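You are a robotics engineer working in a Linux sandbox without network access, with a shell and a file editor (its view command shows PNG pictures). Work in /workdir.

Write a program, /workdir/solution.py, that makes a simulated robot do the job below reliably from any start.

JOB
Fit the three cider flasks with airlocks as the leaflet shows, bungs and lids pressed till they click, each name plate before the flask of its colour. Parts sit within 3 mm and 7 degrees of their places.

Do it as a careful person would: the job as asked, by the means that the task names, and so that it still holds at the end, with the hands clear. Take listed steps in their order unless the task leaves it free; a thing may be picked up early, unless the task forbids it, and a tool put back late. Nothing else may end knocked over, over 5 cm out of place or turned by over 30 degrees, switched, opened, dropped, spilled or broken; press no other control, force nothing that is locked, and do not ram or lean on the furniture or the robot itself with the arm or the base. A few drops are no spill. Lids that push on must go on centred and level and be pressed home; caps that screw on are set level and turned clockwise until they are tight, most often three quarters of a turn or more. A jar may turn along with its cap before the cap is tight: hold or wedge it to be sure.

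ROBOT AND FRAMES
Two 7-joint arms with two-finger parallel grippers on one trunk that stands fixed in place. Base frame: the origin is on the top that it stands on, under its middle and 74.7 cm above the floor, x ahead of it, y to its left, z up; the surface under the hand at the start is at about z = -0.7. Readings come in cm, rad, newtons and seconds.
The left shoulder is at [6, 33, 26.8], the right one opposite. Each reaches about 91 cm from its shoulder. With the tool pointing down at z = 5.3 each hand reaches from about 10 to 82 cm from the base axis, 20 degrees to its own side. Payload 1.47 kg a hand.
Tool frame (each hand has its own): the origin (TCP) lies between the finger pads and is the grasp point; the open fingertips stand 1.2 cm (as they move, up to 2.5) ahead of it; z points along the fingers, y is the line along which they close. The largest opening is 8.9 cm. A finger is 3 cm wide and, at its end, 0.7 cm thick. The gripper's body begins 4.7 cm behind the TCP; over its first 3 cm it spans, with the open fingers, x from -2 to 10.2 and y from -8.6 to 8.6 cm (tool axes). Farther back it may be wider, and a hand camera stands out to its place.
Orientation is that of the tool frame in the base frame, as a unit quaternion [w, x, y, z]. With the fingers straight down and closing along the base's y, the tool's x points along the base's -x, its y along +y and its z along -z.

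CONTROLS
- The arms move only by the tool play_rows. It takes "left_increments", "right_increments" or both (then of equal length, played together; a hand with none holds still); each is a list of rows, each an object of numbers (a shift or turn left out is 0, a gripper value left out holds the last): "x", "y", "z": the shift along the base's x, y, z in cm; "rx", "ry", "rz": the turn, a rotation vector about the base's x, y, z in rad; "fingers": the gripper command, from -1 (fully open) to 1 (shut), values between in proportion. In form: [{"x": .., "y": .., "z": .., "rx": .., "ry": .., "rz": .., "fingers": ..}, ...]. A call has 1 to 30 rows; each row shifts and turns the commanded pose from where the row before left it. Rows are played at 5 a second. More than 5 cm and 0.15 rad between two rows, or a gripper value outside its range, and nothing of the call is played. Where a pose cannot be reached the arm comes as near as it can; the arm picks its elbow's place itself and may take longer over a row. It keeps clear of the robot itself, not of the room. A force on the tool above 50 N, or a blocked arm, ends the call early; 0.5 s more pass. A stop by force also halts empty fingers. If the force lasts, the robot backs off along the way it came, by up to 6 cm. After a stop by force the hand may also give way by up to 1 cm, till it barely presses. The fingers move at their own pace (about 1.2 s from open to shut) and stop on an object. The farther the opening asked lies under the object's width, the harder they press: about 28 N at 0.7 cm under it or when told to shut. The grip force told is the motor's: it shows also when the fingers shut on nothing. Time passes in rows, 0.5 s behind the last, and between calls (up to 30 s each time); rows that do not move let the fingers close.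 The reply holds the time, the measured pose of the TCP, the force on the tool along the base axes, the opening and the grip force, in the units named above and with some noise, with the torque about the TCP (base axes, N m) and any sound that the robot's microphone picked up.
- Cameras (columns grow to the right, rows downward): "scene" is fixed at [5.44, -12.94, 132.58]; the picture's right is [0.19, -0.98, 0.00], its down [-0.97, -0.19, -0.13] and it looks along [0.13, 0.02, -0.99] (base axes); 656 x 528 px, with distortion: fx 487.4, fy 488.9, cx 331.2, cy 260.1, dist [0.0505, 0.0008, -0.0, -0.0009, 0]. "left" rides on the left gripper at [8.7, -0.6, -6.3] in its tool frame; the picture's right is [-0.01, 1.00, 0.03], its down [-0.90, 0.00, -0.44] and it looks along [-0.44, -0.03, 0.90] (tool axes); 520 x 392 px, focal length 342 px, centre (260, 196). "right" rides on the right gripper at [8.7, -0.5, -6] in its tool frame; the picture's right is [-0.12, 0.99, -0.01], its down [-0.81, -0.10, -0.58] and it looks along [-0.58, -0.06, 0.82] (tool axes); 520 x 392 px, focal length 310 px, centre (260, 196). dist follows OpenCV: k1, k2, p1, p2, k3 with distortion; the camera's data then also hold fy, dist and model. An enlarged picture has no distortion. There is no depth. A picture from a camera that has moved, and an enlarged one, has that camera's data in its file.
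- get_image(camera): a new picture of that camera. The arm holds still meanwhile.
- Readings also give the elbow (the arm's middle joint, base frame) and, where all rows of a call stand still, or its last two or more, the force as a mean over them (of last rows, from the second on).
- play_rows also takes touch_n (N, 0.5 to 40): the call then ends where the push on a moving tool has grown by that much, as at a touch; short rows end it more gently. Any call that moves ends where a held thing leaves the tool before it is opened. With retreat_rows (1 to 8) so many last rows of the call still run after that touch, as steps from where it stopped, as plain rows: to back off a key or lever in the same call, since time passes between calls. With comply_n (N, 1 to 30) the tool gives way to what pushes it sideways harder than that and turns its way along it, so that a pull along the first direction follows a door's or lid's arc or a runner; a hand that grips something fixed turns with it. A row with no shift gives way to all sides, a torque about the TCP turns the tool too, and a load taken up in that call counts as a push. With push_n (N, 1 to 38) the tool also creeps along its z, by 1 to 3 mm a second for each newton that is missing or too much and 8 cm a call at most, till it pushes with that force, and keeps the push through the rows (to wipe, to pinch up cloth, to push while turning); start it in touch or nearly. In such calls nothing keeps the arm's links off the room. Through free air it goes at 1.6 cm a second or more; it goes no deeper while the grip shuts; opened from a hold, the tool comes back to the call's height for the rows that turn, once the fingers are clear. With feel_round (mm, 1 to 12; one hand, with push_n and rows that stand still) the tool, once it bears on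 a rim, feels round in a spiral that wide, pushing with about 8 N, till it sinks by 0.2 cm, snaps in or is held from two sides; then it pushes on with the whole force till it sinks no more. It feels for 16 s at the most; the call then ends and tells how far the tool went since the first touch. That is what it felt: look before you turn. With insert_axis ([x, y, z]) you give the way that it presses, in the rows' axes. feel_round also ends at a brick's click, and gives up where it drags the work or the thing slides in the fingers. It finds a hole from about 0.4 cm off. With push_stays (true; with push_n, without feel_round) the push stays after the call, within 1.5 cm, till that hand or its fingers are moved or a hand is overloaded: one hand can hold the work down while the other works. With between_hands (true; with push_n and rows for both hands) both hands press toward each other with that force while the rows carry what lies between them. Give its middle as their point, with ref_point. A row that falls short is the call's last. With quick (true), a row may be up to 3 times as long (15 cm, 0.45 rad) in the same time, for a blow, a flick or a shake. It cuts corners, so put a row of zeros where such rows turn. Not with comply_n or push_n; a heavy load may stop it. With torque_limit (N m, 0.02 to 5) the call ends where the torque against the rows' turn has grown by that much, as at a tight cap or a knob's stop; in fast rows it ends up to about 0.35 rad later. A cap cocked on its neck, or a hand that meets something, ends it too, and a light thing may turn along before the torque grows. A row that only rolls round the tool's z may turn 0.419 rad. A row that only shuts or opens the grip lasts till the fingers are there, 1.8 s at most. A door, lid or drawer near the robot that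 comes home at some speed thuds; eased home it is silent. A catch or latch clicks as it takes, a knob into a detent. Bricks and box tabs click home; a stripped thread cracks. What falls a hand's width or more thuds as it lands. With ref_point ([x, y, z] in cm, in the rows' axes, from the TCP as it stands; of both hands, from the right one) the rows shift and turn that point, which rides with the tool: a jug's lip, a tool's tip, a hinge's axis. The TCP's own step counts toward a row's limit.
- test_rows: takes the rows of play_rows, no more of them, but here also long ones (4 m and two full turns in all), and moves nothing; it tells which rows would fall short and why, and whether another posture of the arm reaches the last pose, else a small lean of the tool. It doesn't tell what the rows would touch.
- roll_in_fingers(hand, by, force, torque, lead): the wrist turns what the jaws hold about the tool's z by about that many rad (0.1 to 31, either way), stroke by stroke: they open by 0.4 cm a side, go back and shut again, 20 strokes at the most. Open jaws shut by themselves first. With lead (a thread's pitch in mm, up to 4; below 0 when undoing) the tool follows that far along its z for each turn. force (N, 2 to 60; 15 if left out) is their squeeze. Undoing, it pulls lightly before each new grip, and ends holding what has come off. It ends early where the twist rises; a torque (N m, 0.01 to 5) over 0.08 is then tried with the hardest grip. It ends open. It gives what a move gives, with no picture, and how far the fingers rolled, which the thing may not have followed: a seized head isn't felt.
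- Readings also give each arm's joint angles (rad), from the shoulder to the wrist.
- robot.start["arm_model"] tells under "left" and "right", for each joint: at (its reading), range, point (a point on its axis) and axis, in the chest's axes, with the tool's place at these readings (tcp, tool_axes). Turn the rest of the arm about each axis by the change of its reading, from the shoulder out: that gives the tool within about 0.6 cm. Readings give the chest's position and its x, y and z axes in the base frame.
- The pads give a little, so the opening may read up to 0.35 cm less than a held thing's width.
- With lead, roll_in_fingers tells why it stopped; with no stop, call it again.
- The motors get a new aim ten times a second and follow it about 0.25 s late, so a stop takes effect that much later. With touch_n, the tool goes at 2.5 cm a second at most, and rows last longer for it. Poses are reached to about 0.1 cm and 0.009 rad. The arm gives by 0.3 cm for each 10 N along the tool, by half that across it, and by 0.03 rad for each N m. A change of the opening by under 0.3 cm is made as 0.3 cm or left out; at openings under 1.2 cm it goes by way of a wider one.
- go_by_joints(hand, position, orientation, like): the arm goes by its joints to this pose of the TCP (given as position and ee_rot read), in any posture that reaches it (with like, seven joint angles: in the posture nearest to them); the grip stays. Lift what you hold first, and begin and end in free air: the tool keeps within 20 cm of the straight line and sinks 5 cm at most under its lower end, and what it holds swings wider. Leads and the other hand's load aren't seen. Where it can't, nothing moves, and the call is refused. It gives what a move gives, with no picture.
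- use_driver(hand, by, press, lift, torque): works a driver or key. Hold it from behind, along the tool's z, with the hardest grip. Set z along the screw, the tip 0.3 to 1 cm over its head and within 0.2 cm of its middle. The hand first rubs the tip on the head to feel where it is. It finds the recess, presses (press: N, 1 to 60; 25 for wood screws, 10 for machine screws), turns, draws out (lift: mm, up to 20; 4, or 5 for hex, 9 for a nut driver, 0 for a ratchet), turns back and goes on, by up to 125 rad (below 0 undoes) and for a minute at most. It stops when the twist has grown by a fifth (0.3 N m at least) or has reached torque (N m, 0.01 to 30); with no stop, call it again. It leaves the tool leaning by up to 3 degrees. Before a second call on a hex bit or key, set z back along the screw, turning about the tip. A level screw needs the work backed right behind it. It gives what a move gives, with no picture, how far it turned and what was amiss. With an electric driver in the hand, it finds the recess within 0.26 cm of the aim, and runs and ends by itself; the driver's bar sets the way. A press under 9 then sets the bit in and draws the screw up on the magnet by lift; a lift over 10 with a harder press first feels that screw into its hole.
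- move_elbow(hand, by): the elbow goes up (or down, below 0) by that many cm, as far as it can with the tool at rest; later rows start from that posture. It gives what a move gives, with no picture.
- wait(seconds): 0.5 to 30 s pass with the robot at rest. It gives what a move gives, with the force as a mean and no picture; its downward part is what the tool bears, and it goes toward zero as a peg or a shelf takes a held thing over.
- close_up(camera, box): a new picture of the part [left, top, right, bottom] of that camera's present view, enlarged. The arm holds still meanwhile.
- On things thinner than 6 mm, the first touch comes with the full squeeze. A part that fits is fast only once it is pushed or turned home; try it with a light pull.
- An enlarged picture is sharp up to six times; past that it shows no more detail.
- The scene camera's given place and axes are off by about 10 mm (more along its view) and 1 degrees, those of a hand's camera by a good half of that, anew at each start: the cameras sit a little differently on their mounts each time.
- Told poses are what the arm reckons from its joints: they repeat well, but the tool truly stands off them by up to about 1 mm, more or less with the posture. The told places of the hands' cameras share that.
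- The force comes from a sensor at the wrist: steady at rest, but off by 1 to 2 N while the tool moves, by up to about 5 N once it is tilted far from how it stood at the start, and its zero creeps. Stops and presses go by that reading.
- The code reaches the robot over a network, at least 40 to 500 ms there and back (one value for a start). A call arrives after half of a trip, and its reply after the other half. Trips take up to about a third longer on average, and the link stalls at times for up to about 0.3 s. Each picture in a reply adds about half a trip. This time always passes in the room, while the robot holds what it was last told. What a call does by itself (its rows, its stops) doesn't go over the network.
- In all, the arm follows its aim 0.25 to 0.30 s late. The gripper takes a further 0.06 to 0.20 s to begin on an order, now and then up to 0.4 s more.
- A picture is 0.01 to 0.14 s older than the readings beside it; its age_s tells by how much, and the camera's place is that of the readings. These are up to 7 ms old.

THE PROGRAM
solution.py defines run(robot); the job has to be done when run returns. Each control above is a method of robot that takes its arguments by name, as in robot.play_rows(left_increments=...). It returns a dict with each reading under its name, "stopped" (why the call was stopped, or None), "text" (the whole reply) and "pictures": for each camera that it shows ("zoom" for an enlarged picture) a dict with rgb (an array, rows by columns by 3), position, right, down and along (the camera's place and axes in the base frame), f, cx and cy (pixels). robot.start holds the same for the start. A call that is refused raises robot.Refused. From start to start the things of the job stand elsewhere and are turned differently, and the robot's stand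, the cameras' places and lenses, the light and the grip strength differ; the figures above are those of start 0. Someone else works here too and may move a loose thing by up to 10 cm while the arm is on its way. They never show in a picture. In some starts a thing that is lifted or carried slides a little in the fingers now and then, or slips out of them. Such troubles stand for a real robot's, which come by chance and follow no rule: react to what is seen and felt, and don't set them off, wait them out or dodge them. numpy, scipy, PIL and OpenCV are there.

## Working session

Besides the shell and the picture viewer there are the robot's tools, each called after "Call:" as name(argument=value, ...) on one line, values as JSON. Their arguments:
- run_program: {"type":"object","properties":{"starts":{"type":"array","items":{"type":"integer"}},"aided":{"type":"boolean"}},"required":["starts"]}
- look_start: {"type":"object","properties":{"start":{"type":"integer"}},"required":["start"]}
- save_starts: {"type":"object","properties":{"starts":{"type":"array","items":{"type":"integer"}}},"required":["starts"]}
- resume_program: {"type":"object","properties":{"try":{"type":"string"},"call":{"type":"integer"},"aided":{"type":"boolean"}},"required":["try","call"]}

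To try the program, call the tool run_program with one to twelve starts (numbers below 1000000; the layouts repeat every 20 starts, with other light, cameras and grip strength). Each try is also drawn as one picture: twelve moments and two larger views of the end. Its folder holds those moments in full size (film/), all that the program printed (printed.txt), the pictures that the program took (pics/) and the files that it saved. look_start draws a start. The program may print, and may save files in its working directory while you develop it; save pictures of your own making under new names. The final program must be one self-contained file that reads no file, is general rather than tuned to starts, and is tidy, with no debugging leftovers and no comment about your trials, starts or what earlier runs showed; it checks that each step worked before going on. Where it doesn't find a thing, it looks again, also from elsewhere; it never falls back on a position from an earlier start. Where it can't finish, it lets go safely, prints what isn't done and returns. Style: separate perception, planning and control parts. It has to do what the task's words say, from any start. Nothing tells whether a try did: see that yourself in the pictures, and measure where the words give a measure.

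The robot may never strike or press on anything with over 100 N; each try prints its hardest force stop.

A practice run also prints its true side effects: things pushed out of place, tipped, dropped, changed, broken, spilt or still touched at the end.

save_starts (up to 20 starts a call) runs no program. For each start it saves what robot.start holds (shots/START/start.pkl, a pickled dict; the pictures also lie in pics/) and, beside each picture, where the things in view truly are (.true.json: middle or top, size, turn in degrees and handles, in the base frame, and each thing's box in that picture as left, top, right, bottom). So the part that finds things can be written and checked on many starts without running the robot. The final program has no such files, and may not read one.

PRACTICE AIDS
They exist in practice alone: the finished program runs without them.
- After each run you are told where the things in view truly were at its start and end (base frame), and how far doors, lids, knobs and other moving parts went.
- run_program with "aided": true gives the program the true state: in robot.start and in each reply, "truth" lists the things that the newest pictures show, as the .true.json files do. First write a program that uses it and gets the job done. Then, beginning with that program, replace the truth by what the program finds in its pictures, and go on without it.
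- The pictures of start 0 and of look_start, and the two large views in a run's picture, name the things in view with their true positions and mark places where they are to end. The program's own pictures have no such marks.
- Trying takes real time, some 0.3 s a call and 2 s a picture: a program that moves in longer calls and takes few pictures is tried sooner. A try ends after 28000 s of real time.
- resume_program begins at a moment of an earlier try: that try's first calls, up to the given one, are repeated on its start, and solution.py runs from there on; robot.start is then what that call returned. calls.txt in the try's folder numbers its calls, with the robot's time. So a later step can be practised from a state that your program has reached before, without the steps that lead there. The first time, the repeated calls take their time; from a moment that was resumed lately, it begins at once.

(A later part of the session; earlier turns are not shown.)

View /workdir/tmp/a.jpg

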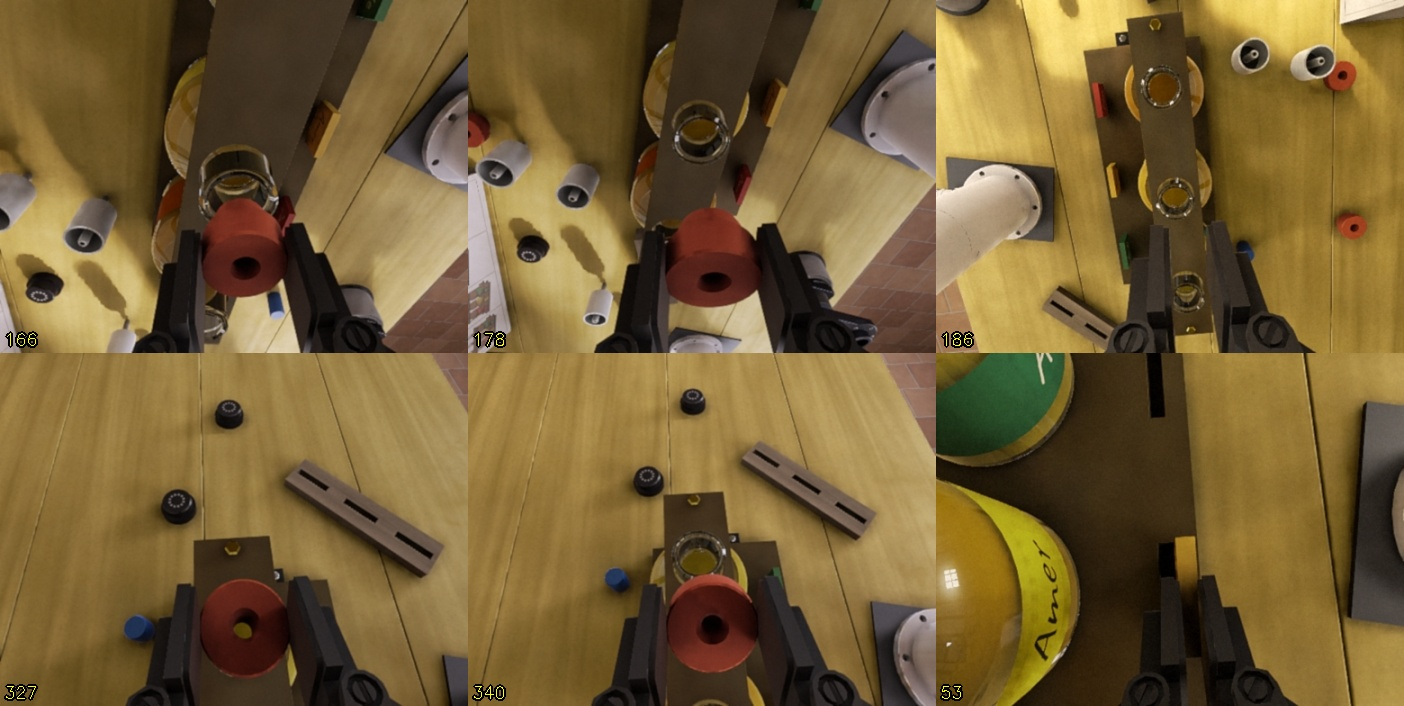

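```bash
cd /workdir; wc -l src/*
```

```text
    93 src/00_head.py
   295 src/10_models.py
   203 src/15_robot.py
   267 src/20_perception.py
   188 src/25_finding.py
   222 src/27_parts.py
    97 src/28_near.py
   441 src/30_planning.py
   537 src/40_control.py
  2343 total
```

```bash
cd /workdir; cat src/40_control*
```

```text
# ======================================================================================
# Control: the arms and their cameras
# ======================================================================================

TOUCH = 4.0  # the least force that is told from the sensor's noise


class Setback(Exception):
    """A step did not work out; what comes next depends on what is then seen."""


class Refusal(Setback):
    """The robot has not begun a move."""


class Driver:
    """Moves one arm at a time, and keeps the other one out of its way."""

    def __init__(self, robot, world):
        self.robot, self.world = robot, world
        self.arms = [Arm(side, robot.start) for side in ("left", "right")]
        self.clicks = 0

    def other(self, arm):
        return self.arms[arm is self.arms[0]]

    def space(self, arm, opening, **details):
        return working_space(self.world, self.arms, arm, opening, **details)

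    def call(self, control, **arguments):
        """Runs a control that moves, and takes in its readings."""
        try:
            reply = getattr(self.robot, control)(**arguments)
        except self.robot.Refused as refusal:
            raise Refusal(f"{control} was refused: {refusal}") from refusal
        self.clicks += any(sound in str(reply.get("heard")) for sound in ("snap", "click"))
        for arm in self.arms:
            arm.read(reply)
        for arm in self.arms:
            if arm.load and not arm.is_gripping:
                lost, arm.load = replace(arm.load, pose=arm.tool @ arm.load.pose), None
                self.world.lose(lost)
                raise Setback(f"the {lost.shape.name} has left the fingers")
        return reply

    def look(self, arm):
        picture = self.robot.get_image(camera=arm.side)["pictures"][arm.side]
        other = self.other(arm)
        return View(picture, arm, np.vstack([MAST, arm.link_spheres(arm.posture), other.spheres(other.posture)]))

    def play(self, arm, rows, **options):
        for first in range(0, len(rows), 30):
            reply = self.call("play_rows", **{f"{arm.side}_increments": rows[first:first + 30]}, **options)
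            if reply["stopped"]:
                break
        return reply

    def set_fingers(self, arm, opening):
        self.play(arm, [{"fingers": float(np.clip(1 - 2 * opening / FULL_OPENING, -1, 1))}] * 2)

    def move(self, arm, goal, stride=3.0, **options):
        """Takes the tool straight to a pose. Returns whether nothing stopped it."""
        poses = [arm.tool, *straight_line(arm.tool, goal, stride)]
        steps = [np.concatenate(difference(*pair)).tolist() for pair in itertools.pairwise(poses)]
        rows = [dict(zip(("x", "y", "z", "rx", "ry", "rz"), step)) for step in steps]
        return not self.play(arm, rows, **options)["stopped"]

    def reach(self, arm, goal, gently=False):
        """Takes the tool through free air to a pose, and notes the way back."""
        arm.way_back.append(arm.tool)
        for _ in range(3):
            unhindered = self.move(arm, goal, 0.5, touch_n=TOUCH) if gently else self.move(arm, goal)
            shift, turn = difference(arm.tool, goal)
            if length(shift) < 0.25 and length(turn) < 0.03:
                return
            if not unhindered:
                break
        raise Setback(f"the {arm.side} hand is held up {length(shift):.1f} cm from its aim")

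    def back_out(self, arm, keep=0):
        """Retraces the way by which the hand has come down, but for its first so many legs."""
        for goal in arm.way_back[keep:][::-1]:
            if not self.move(arm, goal):
                raise Setback(f"the {arm.side} hand is held up on its way back")
            arm.way_back.pop()

    def sink(self, arm, goal, force):
        """Goes down through a pose until a force is met. Returns how far above the pose the tool ends."""
        self.move(arm, shifted(-(0.5 + 0.07 * force) * Z) @ goal, 0.25, touch_n=force)
        return arm.tool[2, 3] - goal[2, 3]

    def swing(self, arm, posture):
        tool = arm.tool_at(posture)
        x, y, z, w = Rotation.from_matrix(tool[:3, :3]).as_quat().tolist()
        reply = self.call("go_by_joints", hand=arm.side, position=tool[:3, 3].tolist(),
                          orientation=[w, x, y, z], like=posture.tolist())
        if reply["stopped"]:
            raise Setback(reply["stopped"])

    def travel(self, arm, posture):
        """Takes an arm to a posture by its joints, at cruise level."""
        self.back_out(arm)
        other = self.other(arm)
        space = Space(self.world, arm, other.spheres(other.posture), arm.opening, arm.load)
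        for choice in range(3):
            for route in itertools.islice(space.routes(arm.posture, posture), choice, choice + 1):
                with suppress(Refusal):
                    for stop in route:
                        self.swing(arm, stop)
                    return
        arm.shunned.append(posture)
        raise Setback(f"the {arm.side} arm has no free way")

    def park(self, arm):
        if arm.way_back or np.abs(arm.posture - arm.parking).max() > 0.3:
            self.travel(arm, arm.parking)

    def bring(self, arm, posture):
        self.park(self.other(arm))
        self.travel(arm, posture)

    def enter(self, visit):
        self.bring(visit.arm, visit.entry_posture)
        self.reach(visit.arm, visit.look)


# ======================================================================================
# Control: looking round
# ======================================================================================

# Whence the rack is looked at: the bearing in its frame, the angle from the vertical, and the picture's top.
RACK_SIGHTS = np.radians([(0, 35, 90), (90, 40, 90), (180, 35, 90), (-90, 15, 0)])
MOST_LOOKS = 16  # in one search


class Scout:
    """Takes the pictures from which the world is known."""

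    def __init__(self, driver):
        self.driver, self.world, self.arms = driver, driver.world, driver.arms
        self.losses_searched = 0

    def look_at(self, target, direction, distance, upward=np.zeros(3), arms=None):
        """A list with a view of a target by the handiest arm; it is empty if no arm can take one."""
        for arm in arms or sorted(self.arms, key=lambda arm: abs(length((target - arm.shoulder)[:2]) - 35)):
            for posture in self.driver.space(arm, arm.opening).viewpoints(target, direction, distance, upward)[:9:8]:
                with suppress(Setback):
                    self.driver.bring(arm, posture)
                    return [self.driver.look(arm)]
        return []

    def locate_rack(self):
        """Looks out from high up until the rack is found. Returns the views."""
        headings, views = {arm: min(arm.heading, 25) for arm in self.arms}, []
        for turn, pitch in ((0, -12), (35, -12), (0, -30), (0, 10), (70, -12)):
            for arm in sorted(self.arms, key=lambda arm: -arm.tool[2, 3]):
                with suppress(Setback):
                    self.driver.bring(arm, lookout(arm, headings[arm] + turn, pitch))
                    arm.parking = arm.parking if turn else arm.posture
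                    views.append(self.driver.look(arm))
            self.world.rack = views and find_rack(views, self.arms, self.world.fixtures)
            if self.world.rack:
                return views
        raise Setback("the rack is not to be seen")

    def study_rack(self, views, swerve):
        """Adds views from all round the rack, and calibrates the cameras on it."""
        rack = self.world.rack
        for arm in sorted(self.arms, key=lambda arm: -length(arm.shoulder - rack.middle)):
            for bearing, slant, top in RACK_SIGHTS:
                direction = np.cos(slant) * Z + np.sin(slant) * level_direction(bearing + swerve)
                direction, upward = np.array([direction, level_direction(top)]) @ rack.pose[:3, :3].T
                views += self.look_at(rack.middle, direction, 46, upward, [arm])
        self.world.rack = calibrate(rack, views, self.world.screens())

    def feel_bench(self, views):
        """Finds the height of the bench by touch, and makes the cameras agree with it."""
        driver, world, opening, height = self.driver, self.world, 2.0, 1.2
        for visit in itertools.islice(bench_visits(world, self.arms, opening, height), 3):
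            with suppress(Setback):
                driver.set_fingers(visit.arm, opening)
                driver.enter(visit)
                driver.reach(visit.arm, visit.goal, gently=True)
                error = driver.sink(visit.arm, shifted(-height * Z) @ visit.goal, 1.5 * TOUCH)
                driver.back_out(visit.arm)
                if abs(error) < 0.7:
                    for thing in [world.rack, *world.loose]:
                        thing.pose = shifted(error * Z) @ thing.pose
                    world.rack = calibrate(world.rack, views, world.screens(), rise=0.0)
                    return

    def survey(self):
        """Finds the rack and all that lies about. Returns the kind of name plate for each flask."""
        world = self.world
        world.fixtures = [Thing(ARM_FOOT, shifted(arm.shoulder * (1, 1, 0))) for arm in self.arms]
        world.fixtures.append(Thing(MAST_FOOT, np.eye(4)))
        views = self.locate_rack()
        world.fixtures.append(Thing(WALL, world.rack.pose))
        for arm in self.arms:
            arm.parking = parking(world, arm)
        for swerve in (0.0, 0.6, -0.6):
            self.study_rack(views, swerve)
            if plates := match_plates(views, world):
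                self.search(list(views), FURNITURE)
                self.feel_bench(views)
                return plates
        raise Setback("the colours of the flasks can't be told apart")

    def search(self, views, furniture=()):
        """Looks over the bench until all parts, and any furniture asked for, are found or no place is left.

        It begins with two looks at each place where something has lately gone missing.
        """
        def looks_at(place, radius=6):
            return sum(length(place - spot) < radius for spot in tried)

        world, tried = self.world, []
        losses, self.losses_searched = world.losses[self.losses_searched:], len(world.losses)
        for count in range(MOST_LOOKS + 1):
            targets = [loss for loss in losses if looks_at(loss, 12) < 2]
            if not targets or count == MOST_LOOKS:
                doubtful = take_stock(world, views) if views else []
                world.admit([thing for thing in doubtful if thing.shape in KINDS and looks_at(thing.middle) > 2])
                wants_parts = any(map(world.missing, KINDS))
                unsure = [thing.middle for thing in doubtful
                          if world.missing(thing.shape) and looks_at(thing.middle) <= 2 * (thing.shape in KINDS)]
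                unseen = least_seen(views, world, 2.5 if wants_parts else 1.0, tried, losses)
                targets = unsure + unseen if count % 3 < 2 else unseen + unsure
                if count == MOST_LOOKS or not (targets and any(map(world.missing, [*KINDS, *furniture]))):
                    break
            tried.append(targets[0])
            away = unit((targets[0] - world.rack.middle) * (1, 1, 0))
            views += self.look_at(targets[0], Z + 0.2 * away + 0.3 * level_direction(2.4 * count), 46)
        world.admit(doubtful)


# ======================================================================================
# Control: moving the parts
# ======================================================================================

SEATING_PLAY = 0.35  # how far above its place a part may seem to stop and still be in it
SEEN_PLAY = 0.5  # and how far from it it may seem to the camera
CENTRE_PLAY = 0.22  # the same for a part that nothing centres
SEEN_TILT = 0.12
HELD_PRESS = 28.0  # with more than this, a part slides in the fingers
BEFORE_SLOT = 0.8  # how far in front of its slot a plate is stood to be gripped anew


class Fitter:
    """Carries out one transfer."""

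    def __init__(self, driver, transfer):
        self.driver, self.world, self.transfer = driver, driver.world, transfer
        self.arm, self.kind, self.width = transfer.pick.arm, transfer.part.shape, transfer.grasp.width
        self.origin = transfer.pick

    def part_at(self, visit):
        """The part as it stands when the hand is at the goal of a visit."""
        return replace(self.transfer.part, pose=visit.goal @ inverse(self.transfer.grasp.pose))

    def has_room(self, visit, play):
        space = self.driver.space(self.arm, (self.width, self.width + play), ignore=[self.transfer.part])
        return space.hand_room(np.array([visit.above, visit.goal])).min() > -HAND_MARGIN

    def look_at_part(self, expected, play):
        """Returns the part's pose as it is seen now, provided that it is near the expected one."""
        part = self.transfer.part
        follow_up(self.world, self.driver.look(self.arm), part)
        seen = replace(part, pose=nearest_spin(part, expected))
        is_gone = part not in self.world.loose or length(seen.corners - expected.corners).max() > play
        if is_gone or seen.pose[:3, 2] @ expected.pose[:3, 2] < 0.97:
            raise Setback(f"the {self.kind.name} does not lie as it was seen")
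        return seen.pose

    def take(self):
        """Comes down on the part, with a last look just before the fingers pass it, and grips it."""
        driver, arm, part = self.driver, self.arm, self.transfer.part
        driver.back_out(arm)
        driver.set_fingers(arm, self.width + PICK_PLAY)
        driver.enter(self.origin)
        planned = self.part_at(self.origin)
        pose = self.look_at_part(planned, 1.2)
        self.origin = self.origin.moved(pose @ inverse(planned.pose))
        if not self.has_room(self.origin, PICK_PLAY):
            raise Setback(f"the fingers have no room beside the {self.kind.name}")
        poses = np.array(straight_line(self.origin.look, self.origin.above, 0.5))
        driver.reach(arm, poses[part.distance(carried(poses, fingertip(arm.opening) * Z)) > 0.8][-1], gently=True)
        self.look_at_part(self.part_at(self.origin), 0.6)
        driver.reach(arm, self.origin.above, gently=True)
        arm.way_back.pop()
        driver.reach(arm, self.origin.goal, gently=True)
        self.world.loose.remove(part)
        self.grip(replace(part, pose=pose))

    def grip(self, part):
        """Closes the fingers on a part, which centres it between them."""
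        driver, arm = self.driver, self.arm
        driver.set_fingers(arm, self.width - self.kind.squeeze)
        if not (arm.is_gripping and -0.8 < arm.opening - self.width < 0.45):
            self.world.lose(part)
            driver.set_fingers(arm, self.width + PICK_PLAY)
            raise Setback(f"the fingers have not closed on the {self.kind.name}")
        in_hand = inverse(arm.tool) @ part.pose
        arm.load = replace(part, pose=shifted(-replace(part, pose=in_hand).middle * Y) @ in_hand)

    def corrected(self, planned, view, held, at_rack):
        """A visit, corrected by where a view shows the held part and, if it goes there, the rack."""
        self.arm.load = replace(held, pose=inverse(view.tool) @ held.pose)
        offset = rack_offset(view, self.world, held) if at_rack else np.eye(4)
        goal = offset @ self.part_at(planned).pose @ inverse(self.arm.load.pose)
        visit = planned.moved(goal @ inverse(planned.goal))
        visit.above = shifted(planned.above[:3, 3] - planned.goal[:3, 3]) @ goal
        if at_rack and not self.has_room(visit, PLACE_PLAY):
            raise Setback(f"the {self.kind.name} sits too far askew in the fingers")
        return visit

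    def line_up(self, planned, at_rack):
        """Brings the held part over its place, as the camera sees both. Returns the corrected visit."""
        driver, arm = self.driver, self.arm
        driver.reach(arm, planned.above, gently=not at_rack)
        for _ in range(3):
            view = driver.look(arm)
            held = find_held(replace(arm.load, pose=view.tool @ arm.load.pose), view)
            visit = self.corrected(planned, view, held, at_rack)
            shift, turn = difference(arm.tool, visit.above)
            driver.move(arm, visit.above, 1.0)
            if length(shift) < 0.4 and length(turn) < 0.05:
                break
        return visit

    def square_up(self, planned):
        """Stands a plate that is held by its faces on the board and grips it anew. Returns the corrected visit.

        The camera sees it edge-on, and can't tell how it has swung on the way.
        """
        driver, arm, seat = self.driver, self.arm, self.transfer.seat
        stand = planned.moved(shifted(self.kind.depth * seat.scale * Z - BEFORE_SLOT * seat.pose[:3, 1]))
        driver.reach(arm, stand.above)
        arm.way_back.append(arm.tool)
        driver.sink(arm, stand.goal, TOUCH)
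        self.let_go()
        driver.move(arm, stand.goal, 1.0)
        self.grip(self.part_at(stand))
        view = driver.look(arm)
        return self.corrected(planned, view, find_standing(self.part_at(stand), view, self.world), at_rack=True)

    def let_go(self):
        self.arm.load = None
        self.driver.set_fingers(self.arm, max(self.width, self.arm.opening) + PLACE_PLAY)

    def set_down(self, planned):
        """Rests the part on the bench, or in the place from which it was taken."""
        driver, arm = self.driver, self.arm
        driver.enter(planned)
        visit = self.line_up(planned, at_rack=False)
        arm.way_back.append(arm.tool)
        for _ in range(3):
            if driver.sink(arm, visit.goal, TOUCH) < SEATING_PLAY:
                break
        self.let_go()
        self.world.loose.append(self.part_at(planned))

    def lower(self, goal):
        """Lowers the held part, harder if it catches on a rim. Returns how far above its place it stops."""
        height = self.driver.sink(self.arm, goal, TOUCH)
        return height if height < SEATING_PLAY else self.driver.sink(self.arm, goal, 2 * TOUCH)

    def insert(self, planned):
        """Puts the held part into its place, feeling round for it if need be. Returns whether it is in."""
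        driver, arm, kind = self.driver, self.arm, self.kind
        goal = self.line_up(planned, at_rack=True).goal
        arm.way_back.append(arm.tool)
        if kind.let_go:
            return driver.move(arm, goal, 0.4, touch_n=TOUCH) and driver.move(arm, goal)
        height = self.lower(goal)
        if not SEATING_PLAY < height < kind.depth + SEATING_PLAY:
            return height < SEATING_PLAY
        driver.play(arm, [{}] * 10, push_n=min(kind.press + 2, HELD_PRESS), feel_round=5, insert_axis=[0, 0, -1])
        return arm.tool[2, 3] - goal[2, 3] < max(SEATING_PLAY, 0.4 * kind.depth)

    def insert_edge_on(self, planned):
        """The same for a plate that is held by its faces, which is tried at several places along its slot.

        If it stops half way in, it has swung in the fingers.
        """
        driver, arm, seat = self.driver, self.arm, self.transfer.seat
        visit, depth = self.square_up(planned), self.kind.depth * seat.scale
        for along in (0.0, 0.3, -0.3, 0.6, -0.6):
            goal = shifted(along * seat.pose[:3, 0]) @ visit.goal
            over = shifted((depth + 0.5) * Z) @ goal
            driver.move(arm, shifted((over[2, 3] - arm.tool[2, 3]) * Z) @ arm.tool)
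            arm.way_back[-1] = shifted(Z) @ over
            driver.move(arm, over, 0.5)
            height = self.lower(goal)
            if height < depth - 0.25:
                break
        return height < SEATING_PLAY

    def press_home(self):
        """Presses on the part's closed top with the fingertips."""
        driver, arm, part = self.driver, self.arm, self.transfer.seat
        opening, tool = 1.5, arm.tool
        corner = -PAD_WIDTH / 2 * np.clip(tool[2, 0] / 0.2, -1, 1)
        tip = carried(tool, (corner, 0, fingertip(opening)))
        tip[2] = Thing(finger_shape(opening), tool).corners[:, 2].min()
        touching = shifted(part.to_world(self.kind.height * Z) - tip) @ tool
        driver.move(arm, shifted((touching[2, 3] + 1.2 - tool[2, 3]) * Z) @ tool, 1.0)
        arm.way_back[2:] = [arm.tool]
        driver.set_fingers(arm, opening)
        driver.move(arm, shifted(1.2 * Z) @ touching)
        arm.way_back.append(arm.tool)
        driver.sink(arm, touching, self.kind.press)

    def check_seated(self):
        """Looks whether the part is in its seat; if not, it counts as loose or lost again."""
        seat = self.transfer.seat
        self.driver.back_out(self.arm, keep=1)
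        found = find_seated(seat, self.driver.look(self.arm), self.world)
        if not found:
            self.world.lose(seat)
            raise Setback(f"the {self.kind.name} is not where it was left")
        is_off = length(found.middle - seat.middle) > (SEEN_PLAY if self.kind.press else CENTRE_PLAY)
        if self.kind.clicks or is_off or found.pose[2, 2] < np.cos(SEEN_TILT):
            self.world.loose.append(found)
            raise Setback(f"the {self.kind.name} is not home")

    def seat(self):
        """Puts the part into its seat, and makes sure that it is home: by its click if it has one."""
        def has_clicked():
            return self.kind.clicks and driver.clicks > clicks

        driver, arm, place = self.driver, self.arm, self.transfer.place
        driver.enter(place)
        clicks = driver.clicks
        insert = self.insert_edge_on if self.width < EDGE_ON_WIDTH else self.insert
        for _ in range(3):
            driver.back_out(arm, keep=1)
            if insert(place) or has_clicked():
                break
        else:
            raise Setback(f"the {self.kind.name} does not go into its place")
        if self.kind.press and not has_clicked():
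            driver.sink(arm, arm.tool, min(self.kind.press, HELD_PRESS))
        self.let_go()
        if self.kind.clicks and not has_clicked():
            self.press_home()
        if not has_clicked():
            self.check_seated()


# ======================================================================================
# Control: the job
# ======================================================================================

FLASK_ORDER = (1, 0, 2)  # the middle flask is the hardest to get at once the others are fitted
ATTEMPTS = 6


class Job:
    """Works through the leaflet's steps."""

    def __init__(self, robot):
        self.world = World()
        self.driver = Driver(robot, self.world)
        self.scout = Scout(self.driver)

    def attempt(self, kind, flask):
        """Makes one transfer towards filling a seat. Returns False if there is none to be made."""
        world, driver = self.world, self.driver
        if len(world.losses) > self.scout.losses_searched or not world.parts(kind):
            self.scout.search([])
        transfer = next_transfer(world, driver.arms, world.seat(kind, flask))
        if not transfer:
            return False
        fitter = Fitter(driver, transfer)
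        try:
            fitter.take()
            if transfer.seat:
                fitter.seat()
                world.fitted[kind, flask] = transfer.seat
                fitter.arm.shunned.clear()
            else:
                fitter.set_down(transfer.place)
            driver.back_out(fitter.arm)
        except Setback as setback:
            print(f"Setback: {setback}.")
            fitter.arm.shunned.append(fitter.arm.posture)
            self.recover(fitter)
        return True

    def recover(self, fitter):
        """Puts back what is still held, and lifts the hand clear."""
        for _ in range(3):
            with suppress(Setback):
                if fitter.arm.load:
                    fitter.set_down(fitter.origin)
                self.driver.back_out(fitter.arm)
                return
        raise Setback(f"the {fitter.arm.side} hand can't be got clear")

    def fill(self, kind, flask):
        for _ in range(ATTEMPTS):
            if (kind, flask) in self.world.fitted or not self.attempt(kind, flask):
                break

    def work(self):
        """Goes round the flasks twice in each step, as a seat may be easier to fill once other parts are gone."""
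        plates = self.scout.survey()
        for flask in 2 * FLASK_ORDER:
            self.fill(plates[flask], flask)
        for step, kind in enumerate(AIRLOCK):
            for flask in 2 * FLASK_ORDER:
                if step == 0 or (AIRLOCK[step - 1], flask) in self.world.fitted:
                    self.fill(kind, flask)

    def withdraw(self):
        for arm in self.driver.arms:
            with suppress(Setback):
                self.driver.park(arm)

    def report(self):
        undone = []
        for flask, where in enumerate(("left", "middle", "right")):
            for name, kinds in [("name plate", PLATES)] + [(kind.name, [kind]) for kind in AIRLOCK]:
                if not any((kind, flask) in self.world.fitted for kind in kinds):
                    undone.append(f"the {name} of the {where} flask")
        print("Not done: " + ", ".join(undone) + "." if undone else "All three flasks are fitted.")


def run(robot):
    job = Job(robot)
    try:
        job.work()
    except Setback as setback:
        print(f"Giving up: {setback}.")
    job.withdraw()
    job.report()
```

```bash
cd /workdir; cat src/00_head.py src/10_models.py
```

```text
"""Fits three cider flasks with their name plates and airlocks.

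The file has five parts: geometry, models of the things and of the robot, perception,
planning and control. Lengths are in cm, angles in rad, forces in N, and poses are
4 x 4 matrices in the base frame unless said otherwise.
"""
import itertools
from contextlib import suppress
from dataclasses import dataclass, field, replace
from functools import cache, cached_property

import cv2
import numpy as np
from scipy.spatial.transform import Rotation

# ======================================================================================
# Geometry
# ======================================================================================

X, Y, Z = np.eye(3)
inverse = np.linalg.inv


def length(vectors):
    return np.sqrt(np.einsum("...i,...i", vectors, vectors))


def unit(vectors):
    return vectors / np.maximum(length(vectors), 1e-9)[..., None]


def wrapped(angles):
    return (angles + np.pi) % (2 * np.pi) - np.pi


def full_circle(count):
    return np.arange(count) * 2 * np.pi / count


def level_direction(angles):
    return np.stack([np.cos(angles), np.sin(angles), np.zeros_like(angles)], axis=-1)


def shifted(offset):
    """The translation by an offset, or by each of many."""
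    offset = np.asarray(offset, float)
    pose = np.tile(np.eye(4), offset.shape[:-1] + (1, 1))
    pose[..., :3, 3] = offset
    return pose


def turned(axis, angle=1.0):
    """The rotation about an axis by an angle, or by each of many."""
    vector = np.asarray(axis, float) * np.asarray(angle, float)[..., None]
    pose = np.tile(np.eye(4), vector.shape[:-1] + (1, 1))
    if vector.size:
        matrices = Rotation.from_rotvec(vector.reshape(-1, 3)).as_matrix()
        pose[..., :3, :3] = matrices.reshape(vector.shape + (3,))
    return pose


def from_axes(axes, position):
    """The pose whose x, y and z axes are given."""
    return shifted(position) @ turned(Rotation.from_matrix(np.transpose(axes)).as_rotvec())


def carried(pose, points):
    """Points given in the frame of a pose, or of each of many, seen from outside it."""
    points = np.asarray(points, float)
    offset = pose[..., :3, 3] if points.ndim == 1 else pose[..., None, :3, 3]
    return points @ np.swapaxes(pose[..., :3, :3], -1, -2) + offset


def difference(start, goal):
    """The shift and the rotation vector that lead from one pose to another."""
    turn = Rotation.from_matrix(goal[:3, :3] @ start[:3, :3].T).as_rotvec()
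    return goal[:3, 3] - start[:3, 3], turn


def nudged(pose, shift, turn):
    """A pose shifted, and turned about its own origin."""
    origin = pose[:3, 3]
    return shifted(origin + shift) @ turned(turn) @ shifted(-origin) @ pose


def straight_line(start, goal, stride, swing=0.1):
    """Evenly spaced poses from just after start up to goal."""
    shift, turn = difference(start, goal)
    count = int(np.ceil(max(length(shift) / stride, length(turn) / swing, 1e-6)))
    shares = np.arange(1, count + 1)[:, None] / count
    return list(nudged(start, shares * shift, shares * turn))


# ======================================================================================
# Models: the things of the job, at their nominal size
# ======================================================================================


def line(start, end, spacing=1.0):
    """Samples of a straight edge, each a point and a tangent."""
    start, end = np.asarray(start, float), np.asarray(end, float)
    count = int(np.clip(round(length(end - start) / spacing), 1, 24))
    points = start + (np.arange(count)[:, None] + 0.5) / count * (end - start)
    return np.hstack([points, np.tile(unit(end - start), (count, 1))])


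def circle(diameter, z, x=0.0, y=0.0, spacing=0.4):
    angles = full_circle(int(np.clip(round(np.pi * diameter / spacing), 8, 36)))
    points = level_direction(angles) * diameter / 2 + (x, y, z)
    return np.hstack([points, level_direction(angles + np.pi / 2)])


def rectangle(xs, ys, z, spacing=1.0):
    corners = [(xs[i], ys[j], z) for i, j in ((0, 0), (1, 0), (1, 1), (0, 1), (0, 0))]
    return np.vstack([line(a, b, spacing) for a, b in zip(corners, corners[1:])])


def carried_edges(pose, edges):
    return np.hstack([carried(pose, edges[:, :3]), edges[:, 3:] @ pose[:3, :3].T])


def covered_aside(body, eye, edges, gaps):
    """For each gap and edge, whether the eye sees the body at that distance on both sides of the edge."""
    rays = edges[:, :3] - eye
    aside = np.multiply.outer(np.outer(gaps, (-1, 1)), unit(np.cross(edges[:, 3:], rays)))
    probes = eye + 5 * (rays + aside).reshape(-1, 3)
    return body.hides(eye, probes, 0.0).reshape(len(gaps), 2, -1).all(axis=1)


@dataclass(eq=False)
class Solid:
    """A box, or a drum along its own z; its outline is sampled if it has a spacing."""

    frame: np.ndarray
    half: np.ndarray
    is_round: bool
    spacing: float

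    @cached_property
    def inward(self):
        return inverse(self.frame)

    @cached_property
    def corners(self):
        if self.is_round:
            ring = level_direction(full_circle(16))
            signs = np.vstack([ring - Z, ring + Z])
        else:
            signs = np.array(list(itertools.product((-1, 1), repeat=3)))
        return carried(self.frame, signs * self.half)

    @cached_property
    def creases(self):
        x, y, z = self.half
        if self.is_round:
            return [circle(2 * x, level, spacing=self.spacing) for level in (-z, z)]
        faces = [rectangle((-x, x), (-y, y), level, self.spacing) for level in (-z, z)]
        return faces + [line((a, b, -z), (a, b, z), self.spacing) for a in (-x, x) for b in (-y, y)]

    def outline(self, eye):
        """The creases, and for a drum the two flanks, that bound the solid as an eye sees it."""
        edges = list(self.creases)
        if self.is_round:
            x, y, _ = carried(self.inward, eye)
            radius, _, z = self.half
            aside = np.arccos(radius / max(np.hypot(x, y), radius))
            for foot in radius * level_direction(np.arctan2(y, x) + np.array([-aside, aside])):
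                edges.append(line(foot - z * Z, foot + z * Z, self.spacing))
        edges = carried_edges(self.frame, np.vstack(edges))
        return edges[~covered_aside(self, eye, edges, [0.005])[0]]

    def distance(self, points):
        local = carried(self.inward, points)
        beyond = np.abs(local) - self.half
        if self.is_round:
            beyond = beyond[:, 1:]
            beyond[:, 0] = length(local[:, :2]) - self.half[0]
        return length(np.maximum(beyond, 0)) + np.minimum(beyond.max(axis=1), 0)

    def hides(self, eye, points, grown):
        """Whether the solid, grown by a margin, lies between an eye and each point."""
        eye = carried(self.inward, eye)
        rays = carried(self.inward, points) - eye + 1e-9
        half = self.half + grown
        first, second = (-half - eye) / rays, (half - eye) / rays
        enter, leave = np.minimum(first, second), np.maximum(first, second)
        if self.is_round:
            square = length(rays[:, :2]) ** 2
            nearest = -(rays[:, :2] @ eye[:2]) / square
            chord = nearest ** 2 - (eye[:2] @ eye[:2] - half[0] ** 2) / square
            chord = np.sign(chord) * np.sqrt(np.abs(chord))
            enter[:, 0], leave[:, 0] = nearest - chord, nearest + chord
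        return np.maximum(enter.max(axis=1), 0) < np.minimum(leave.min(axis=1), 1)


def box(xs, ys, zs, spacing=0.0, frame=np.eye(4)):
    limits = np.array([xs, ys, zs], float)
    return Solid(frame @ shifted(limits.mean(axis=1)), np.ptp(limits, axis=1) / 2, False, spacing)


def drum(diameter, zs, x=0.0, y=0.0, spacing=0.0):
    half = np.array([diameter, diameter, zs[1] - zs[0]]) / 2
    return Solid(shifted((x, y, np.mean(zs))), half, True, spacing)


def around(middle, size):
    return middle - size / 2, middle + size / 2


@dataclass(eq=False)
class Shape:
    """A union of solids with marks, which are further edges on its surface."""

    name: str
    solids: list
    marks: list = field(default_factory=list)

    @cached_property
    def corners(self):
        return np.vstack([solid.corners for solid in self.solids])

    @cached_property
    def middle(self):
        return (self.corners.min(axis=0) + self.corners.max(axis=0)) / 2

    @cached_property
    def radius(self):
        return length(self.corners - self.middle).max()

    def carried(self, frame):
        """The shape moved, or stretched, by a matrix."""
        return Shape(self.name, [replace(solid, frame=frame @ solid.frame) for solid in self.solids],
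                     [carried_edges(frame, mark) for mark in self.marks])

    def hides(self, eye, points, grown):
        return np.any([solid.hides(eye, points, grown) for solid in self.solids], axis=0)

    def edges(self, eye, gap):
        """The outlines and marks that an eye sees, but for those that run less than a gap inside the silhouette."""
        edges = np.vstack([solid.outline(eye) for solid in self.solids if solid.spacing] + self.marks)
        edges = edges[~self.hides(eye, edges[:, :3], -0.01)]
        inside, well_inside = covered_aside(self, eye, edges, [0.005, gap])
        return edges[~inside | well_inside]


@dataclass(eq=False)
class Thing:
    """A shape at a pose and a size."""

    shape: Shape
    pose: np.ndarray
    scale: float = 1.0

    @property
    def middle(self):
        return self.to_world(self.shape.middle)

    @property
    def radius(self):
        return self.shape.radius * self.scale

    @property
    def corners(self):
        return self.to_world(self.shape.corners)

    def to_world(self, points):
        return carried(self.pose, np.multiply(points, self.scale))

    def to_local(self, points):
        return (points - self.pose[:3, 3]) @ self.pose[:3, :3] / self.scale

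    def distance(self, points):
        local = self.to_local(points)
        return self.scale * np.min([solid.distance(local) for solid in self.shape.solids], axis=0)

    def hides(self, eye, points, grown=0.0):
        return self.shape.hides(self.to_local(eye), self.to_local(points), grown)

    def edges(self, eye, gap=0.3):
        edges = self.shape.edges(self.to_local(eye), gap)
        return self.to_world(edges[:, :3]), edges[:, 3:] @ self.pose[:3, :3].T


# The rack's origin is on the table under its middle; y points to its back.
FLASK_XS = (-12.5, 0.0, 12.5)
FLASK_Y = 2.85
FLASK_WIDTH = 10.2
SLOT_Y = -6.98
BOARD_TOP = 1.6
YOKE_TOP = 15.1
NECK_TOP = 17.7
LABEL_HEIGHT = 5.0

RACK = Shape(
    "rack",
    [box(around(0, 40.0), around(0, 17.5), (0, BOARD_TOP), 1.2),
     box(around(0, 40.0), around(FLASK_Y, 6.0), (14.25, YOKE_TOP), 1.0)]
    + [drum(1.3, (BOARD_TOP, 15.6), x, FLASK_Y) for x in (-19.0, 19.0)]
    + [drum(width, zs, x, FLASK_Y) for x in FLASK_XS for width, zs in (
        (FLASK_WIDTH, (BOARD_TOP, 10.0)), (9.2, (10.0, 11.5)), (7.2, (11.5, 13.0)), (4.3, (13.0, NECK_TOP)))]
    + [box(around(x, 2.3), around(y, 2.3), (0, 0.3)) for x in (-21.15, 21.15) for y in (-2.75, 4.15)],
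    [rectangle(around(x, 4.9), around(SLOT_Y, 0.9), BOARD_TOP, 0.4) for x in FLASK_XS]
    + [circle(4.3, NECK_TOP, x, FLASK_Y, 1.0) for x in FLASK_XS])

BLOCK_SLOTS = (-7.8, 0.0, 7.8)
BLOCK_FLOOR = 0.6
BLOCK = Shape("slotted block", [box(around(0, 21.88), around(0, 5.2), (0, 1.62), 1.0)])
REST = Shape("airlock rest", [box(around(0, 18.87), around(0, 5.63), (0, 2.8), 1.0)],
             [circle(1.2, 2.8, x) for x in (-6.6, 0.0, 6.6)])
LEAFLET = Shape("leaflet", [box(around(0, 43.0), (0, 0.2), (0, 31.1), 2.0, turned(X, -0.507)),
                            box(around(0, 40.0), (8.0, 19.7), (0, 13.0)),
                            box(around(0, 40.0), (14.0, 17.0), (0, 24.0))])

# The rack is screwed to a bench that stands against a wall; both have their origin under the rack's middle.
BENCH = Shape("bench", [box(around(0, 140.0), (-38.2, 49.8), (-0.1, 0), 3.0)])
WALL = Shape("wall", [box(around(0, 600), (48.8, 150), (-100, 200))])


@dataclass
class Grip:
    """A place where the fingers can hold a part."""

    width: float
    low: float  # how near to the part's foot the fingers reach
    cost: float = 0.0
    spin: float = 0.0  # from the part's y to the line along which they close
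    aside: float = 0.0  # how far they stop short of its middle


@dataclass(eq=False, kw_only=True)
class Kind(Shape):
    """A kind of part. Its origin is in the middle of its foot."""

    tint: tuple  # redness, yellowness and brightness against the table, as logarithms of ratios
    tint_spread: tuple
    seat: tuple  # y and z of its place in the rack
    depth: float  # how far it goes into, or over, what takes it
    grips: list
    squeeze: float  # how far the fingers are told to close beyond its width
    press: float  # the force with which it is pressed home
    tilts: tuple  # at which it can lie once it has fallen over, in degrees; it is laid down at the first
    is_round: bool = True
    clicks: bool = False
    let_go: float = 0.0  # how far above its place the fingers have to leave it

    @cached_property
    def height(self):
        """The height of its broad part."""
        return self.corners[length(self.corners[:, :2]) > 1, 2].max()


PLATES = [Kind(f"{colour} name plate",
               [box(around(0, 4.81), around(0, 0.83), (0.27, 4.6), 0.3),
                box(around(0, 4.47), around(0, 0.5), (0, 0.27), 0.3)],
               tint=tint, tint_spread=(0.17, 0.2, 0.6), seat=(SLOT_Y, 0.5), depth=1.1,
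               grips=[Grip(0.8, 2.4), Grip(0.8, 2.4, 0.15, aside=1.4), Grip(4.81, 2.9, 0.2, spin=np.pi / 2)],
               squeeze=1.2, press=8, tilts=(90,), is_round=False)
          for colour, tint in (("red", (0.9, 0.17, -0.3)), ("yellow", (0.18, 0.95, 0.0)),
                               ("green", (-0.38, 0.48, -0.3)))]
NAME_HEIGHT = 2.85  # a plate bears its name on both faces
BUNG = Kind("bung",
            [drum(4.1, (1.46, 2.9), spacing=0.35), drum(3.82, (2.9, 3.03), spacing=0.35),
             drum(2.93, (0.55, 1.46), spacing=0.35), drum(2.7, (0, 0.55), spacing=0.35)],
            [circle(1.42, 3.03), circle(1.42, 0.0), circle(3.82, 3.03, spacing=0.7)],
            tint=(0.73, 0.5, -0.2), tint_spread=(0.17, 0.2, 0.6),
            seat=(FLASK_Y, 16.2), depth=1.5, grips=[Grip(4.05, 1.85)],
            squeeze=1.5, press=40, tilts=(90, 65, 180), clicks=True)
CUP = Kind("cup",
           [drum(4.22, (2.78, 7.35), spacing=0.35), drum(0.92, (0, 2.78), spacing=0.35), drum(0.95, (7.35, 7.83))],
           [circle(3.71, 7.35), circle(0.67, 7.83)],
           tint=(0.01, 0.06, -0.3), tint_spread=(0.07, 0.09, 1.1),
           seat=(FLASK_Y, 16.6), depth=2.6, grips=[Grip(4.15, 4.3), Grip(4.15, 5.8, 0.6)],
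           squeeze=0.8, press=12, tilts=(90, 164))
BELL = Kind("bell", [drum(2.47, (0, 3.42), spacing=0.25), drum(2.2, (3.42, 3.58), spacing=0.25)],
            [circle(1.9, 0.0), circle(2.2, 3.58, spacing=0.6)],
            tint=(-0.38, -0.43, -0.3), tint_spread=(0.17, 0.2, 0.6),
            seat=(FLASK_Y, 21.1), depth=3.3, grips=[Grip(2.47, 2.5), Grip(2.47, 3.15, 0.25)],
            squeeze=0.7, press=0, tilts=(90, 180), let_go=0.7)
LID = Kind("lid", [drum(4.82, (0, 1.25), spacing=0.4), drum(4.0, (1.25, 2.36), spacing=0.4)],
           [circle(4.4, 0.0), circle(4.0, 2.36, spacing=0.7)],
           tint=(0.07, 0.08, -1.1), tint_spread=(0.09, 0.11, 0.4),
           seat=(FLASK_Y, 23.16), depth=0.8, grips=[Grip(4.3, 1.4), Grip(4.9, 0.3, 0.5)],
           squeeze=1.5, press=40, tilts=(107, 180), clicks=True)
AIRLOCK = [BUNG, CUP, BELL, LID]
KINDS = PLATES + AIRLOCK
FURNITURE = [LEAFLET, BLOCK, REST]
```

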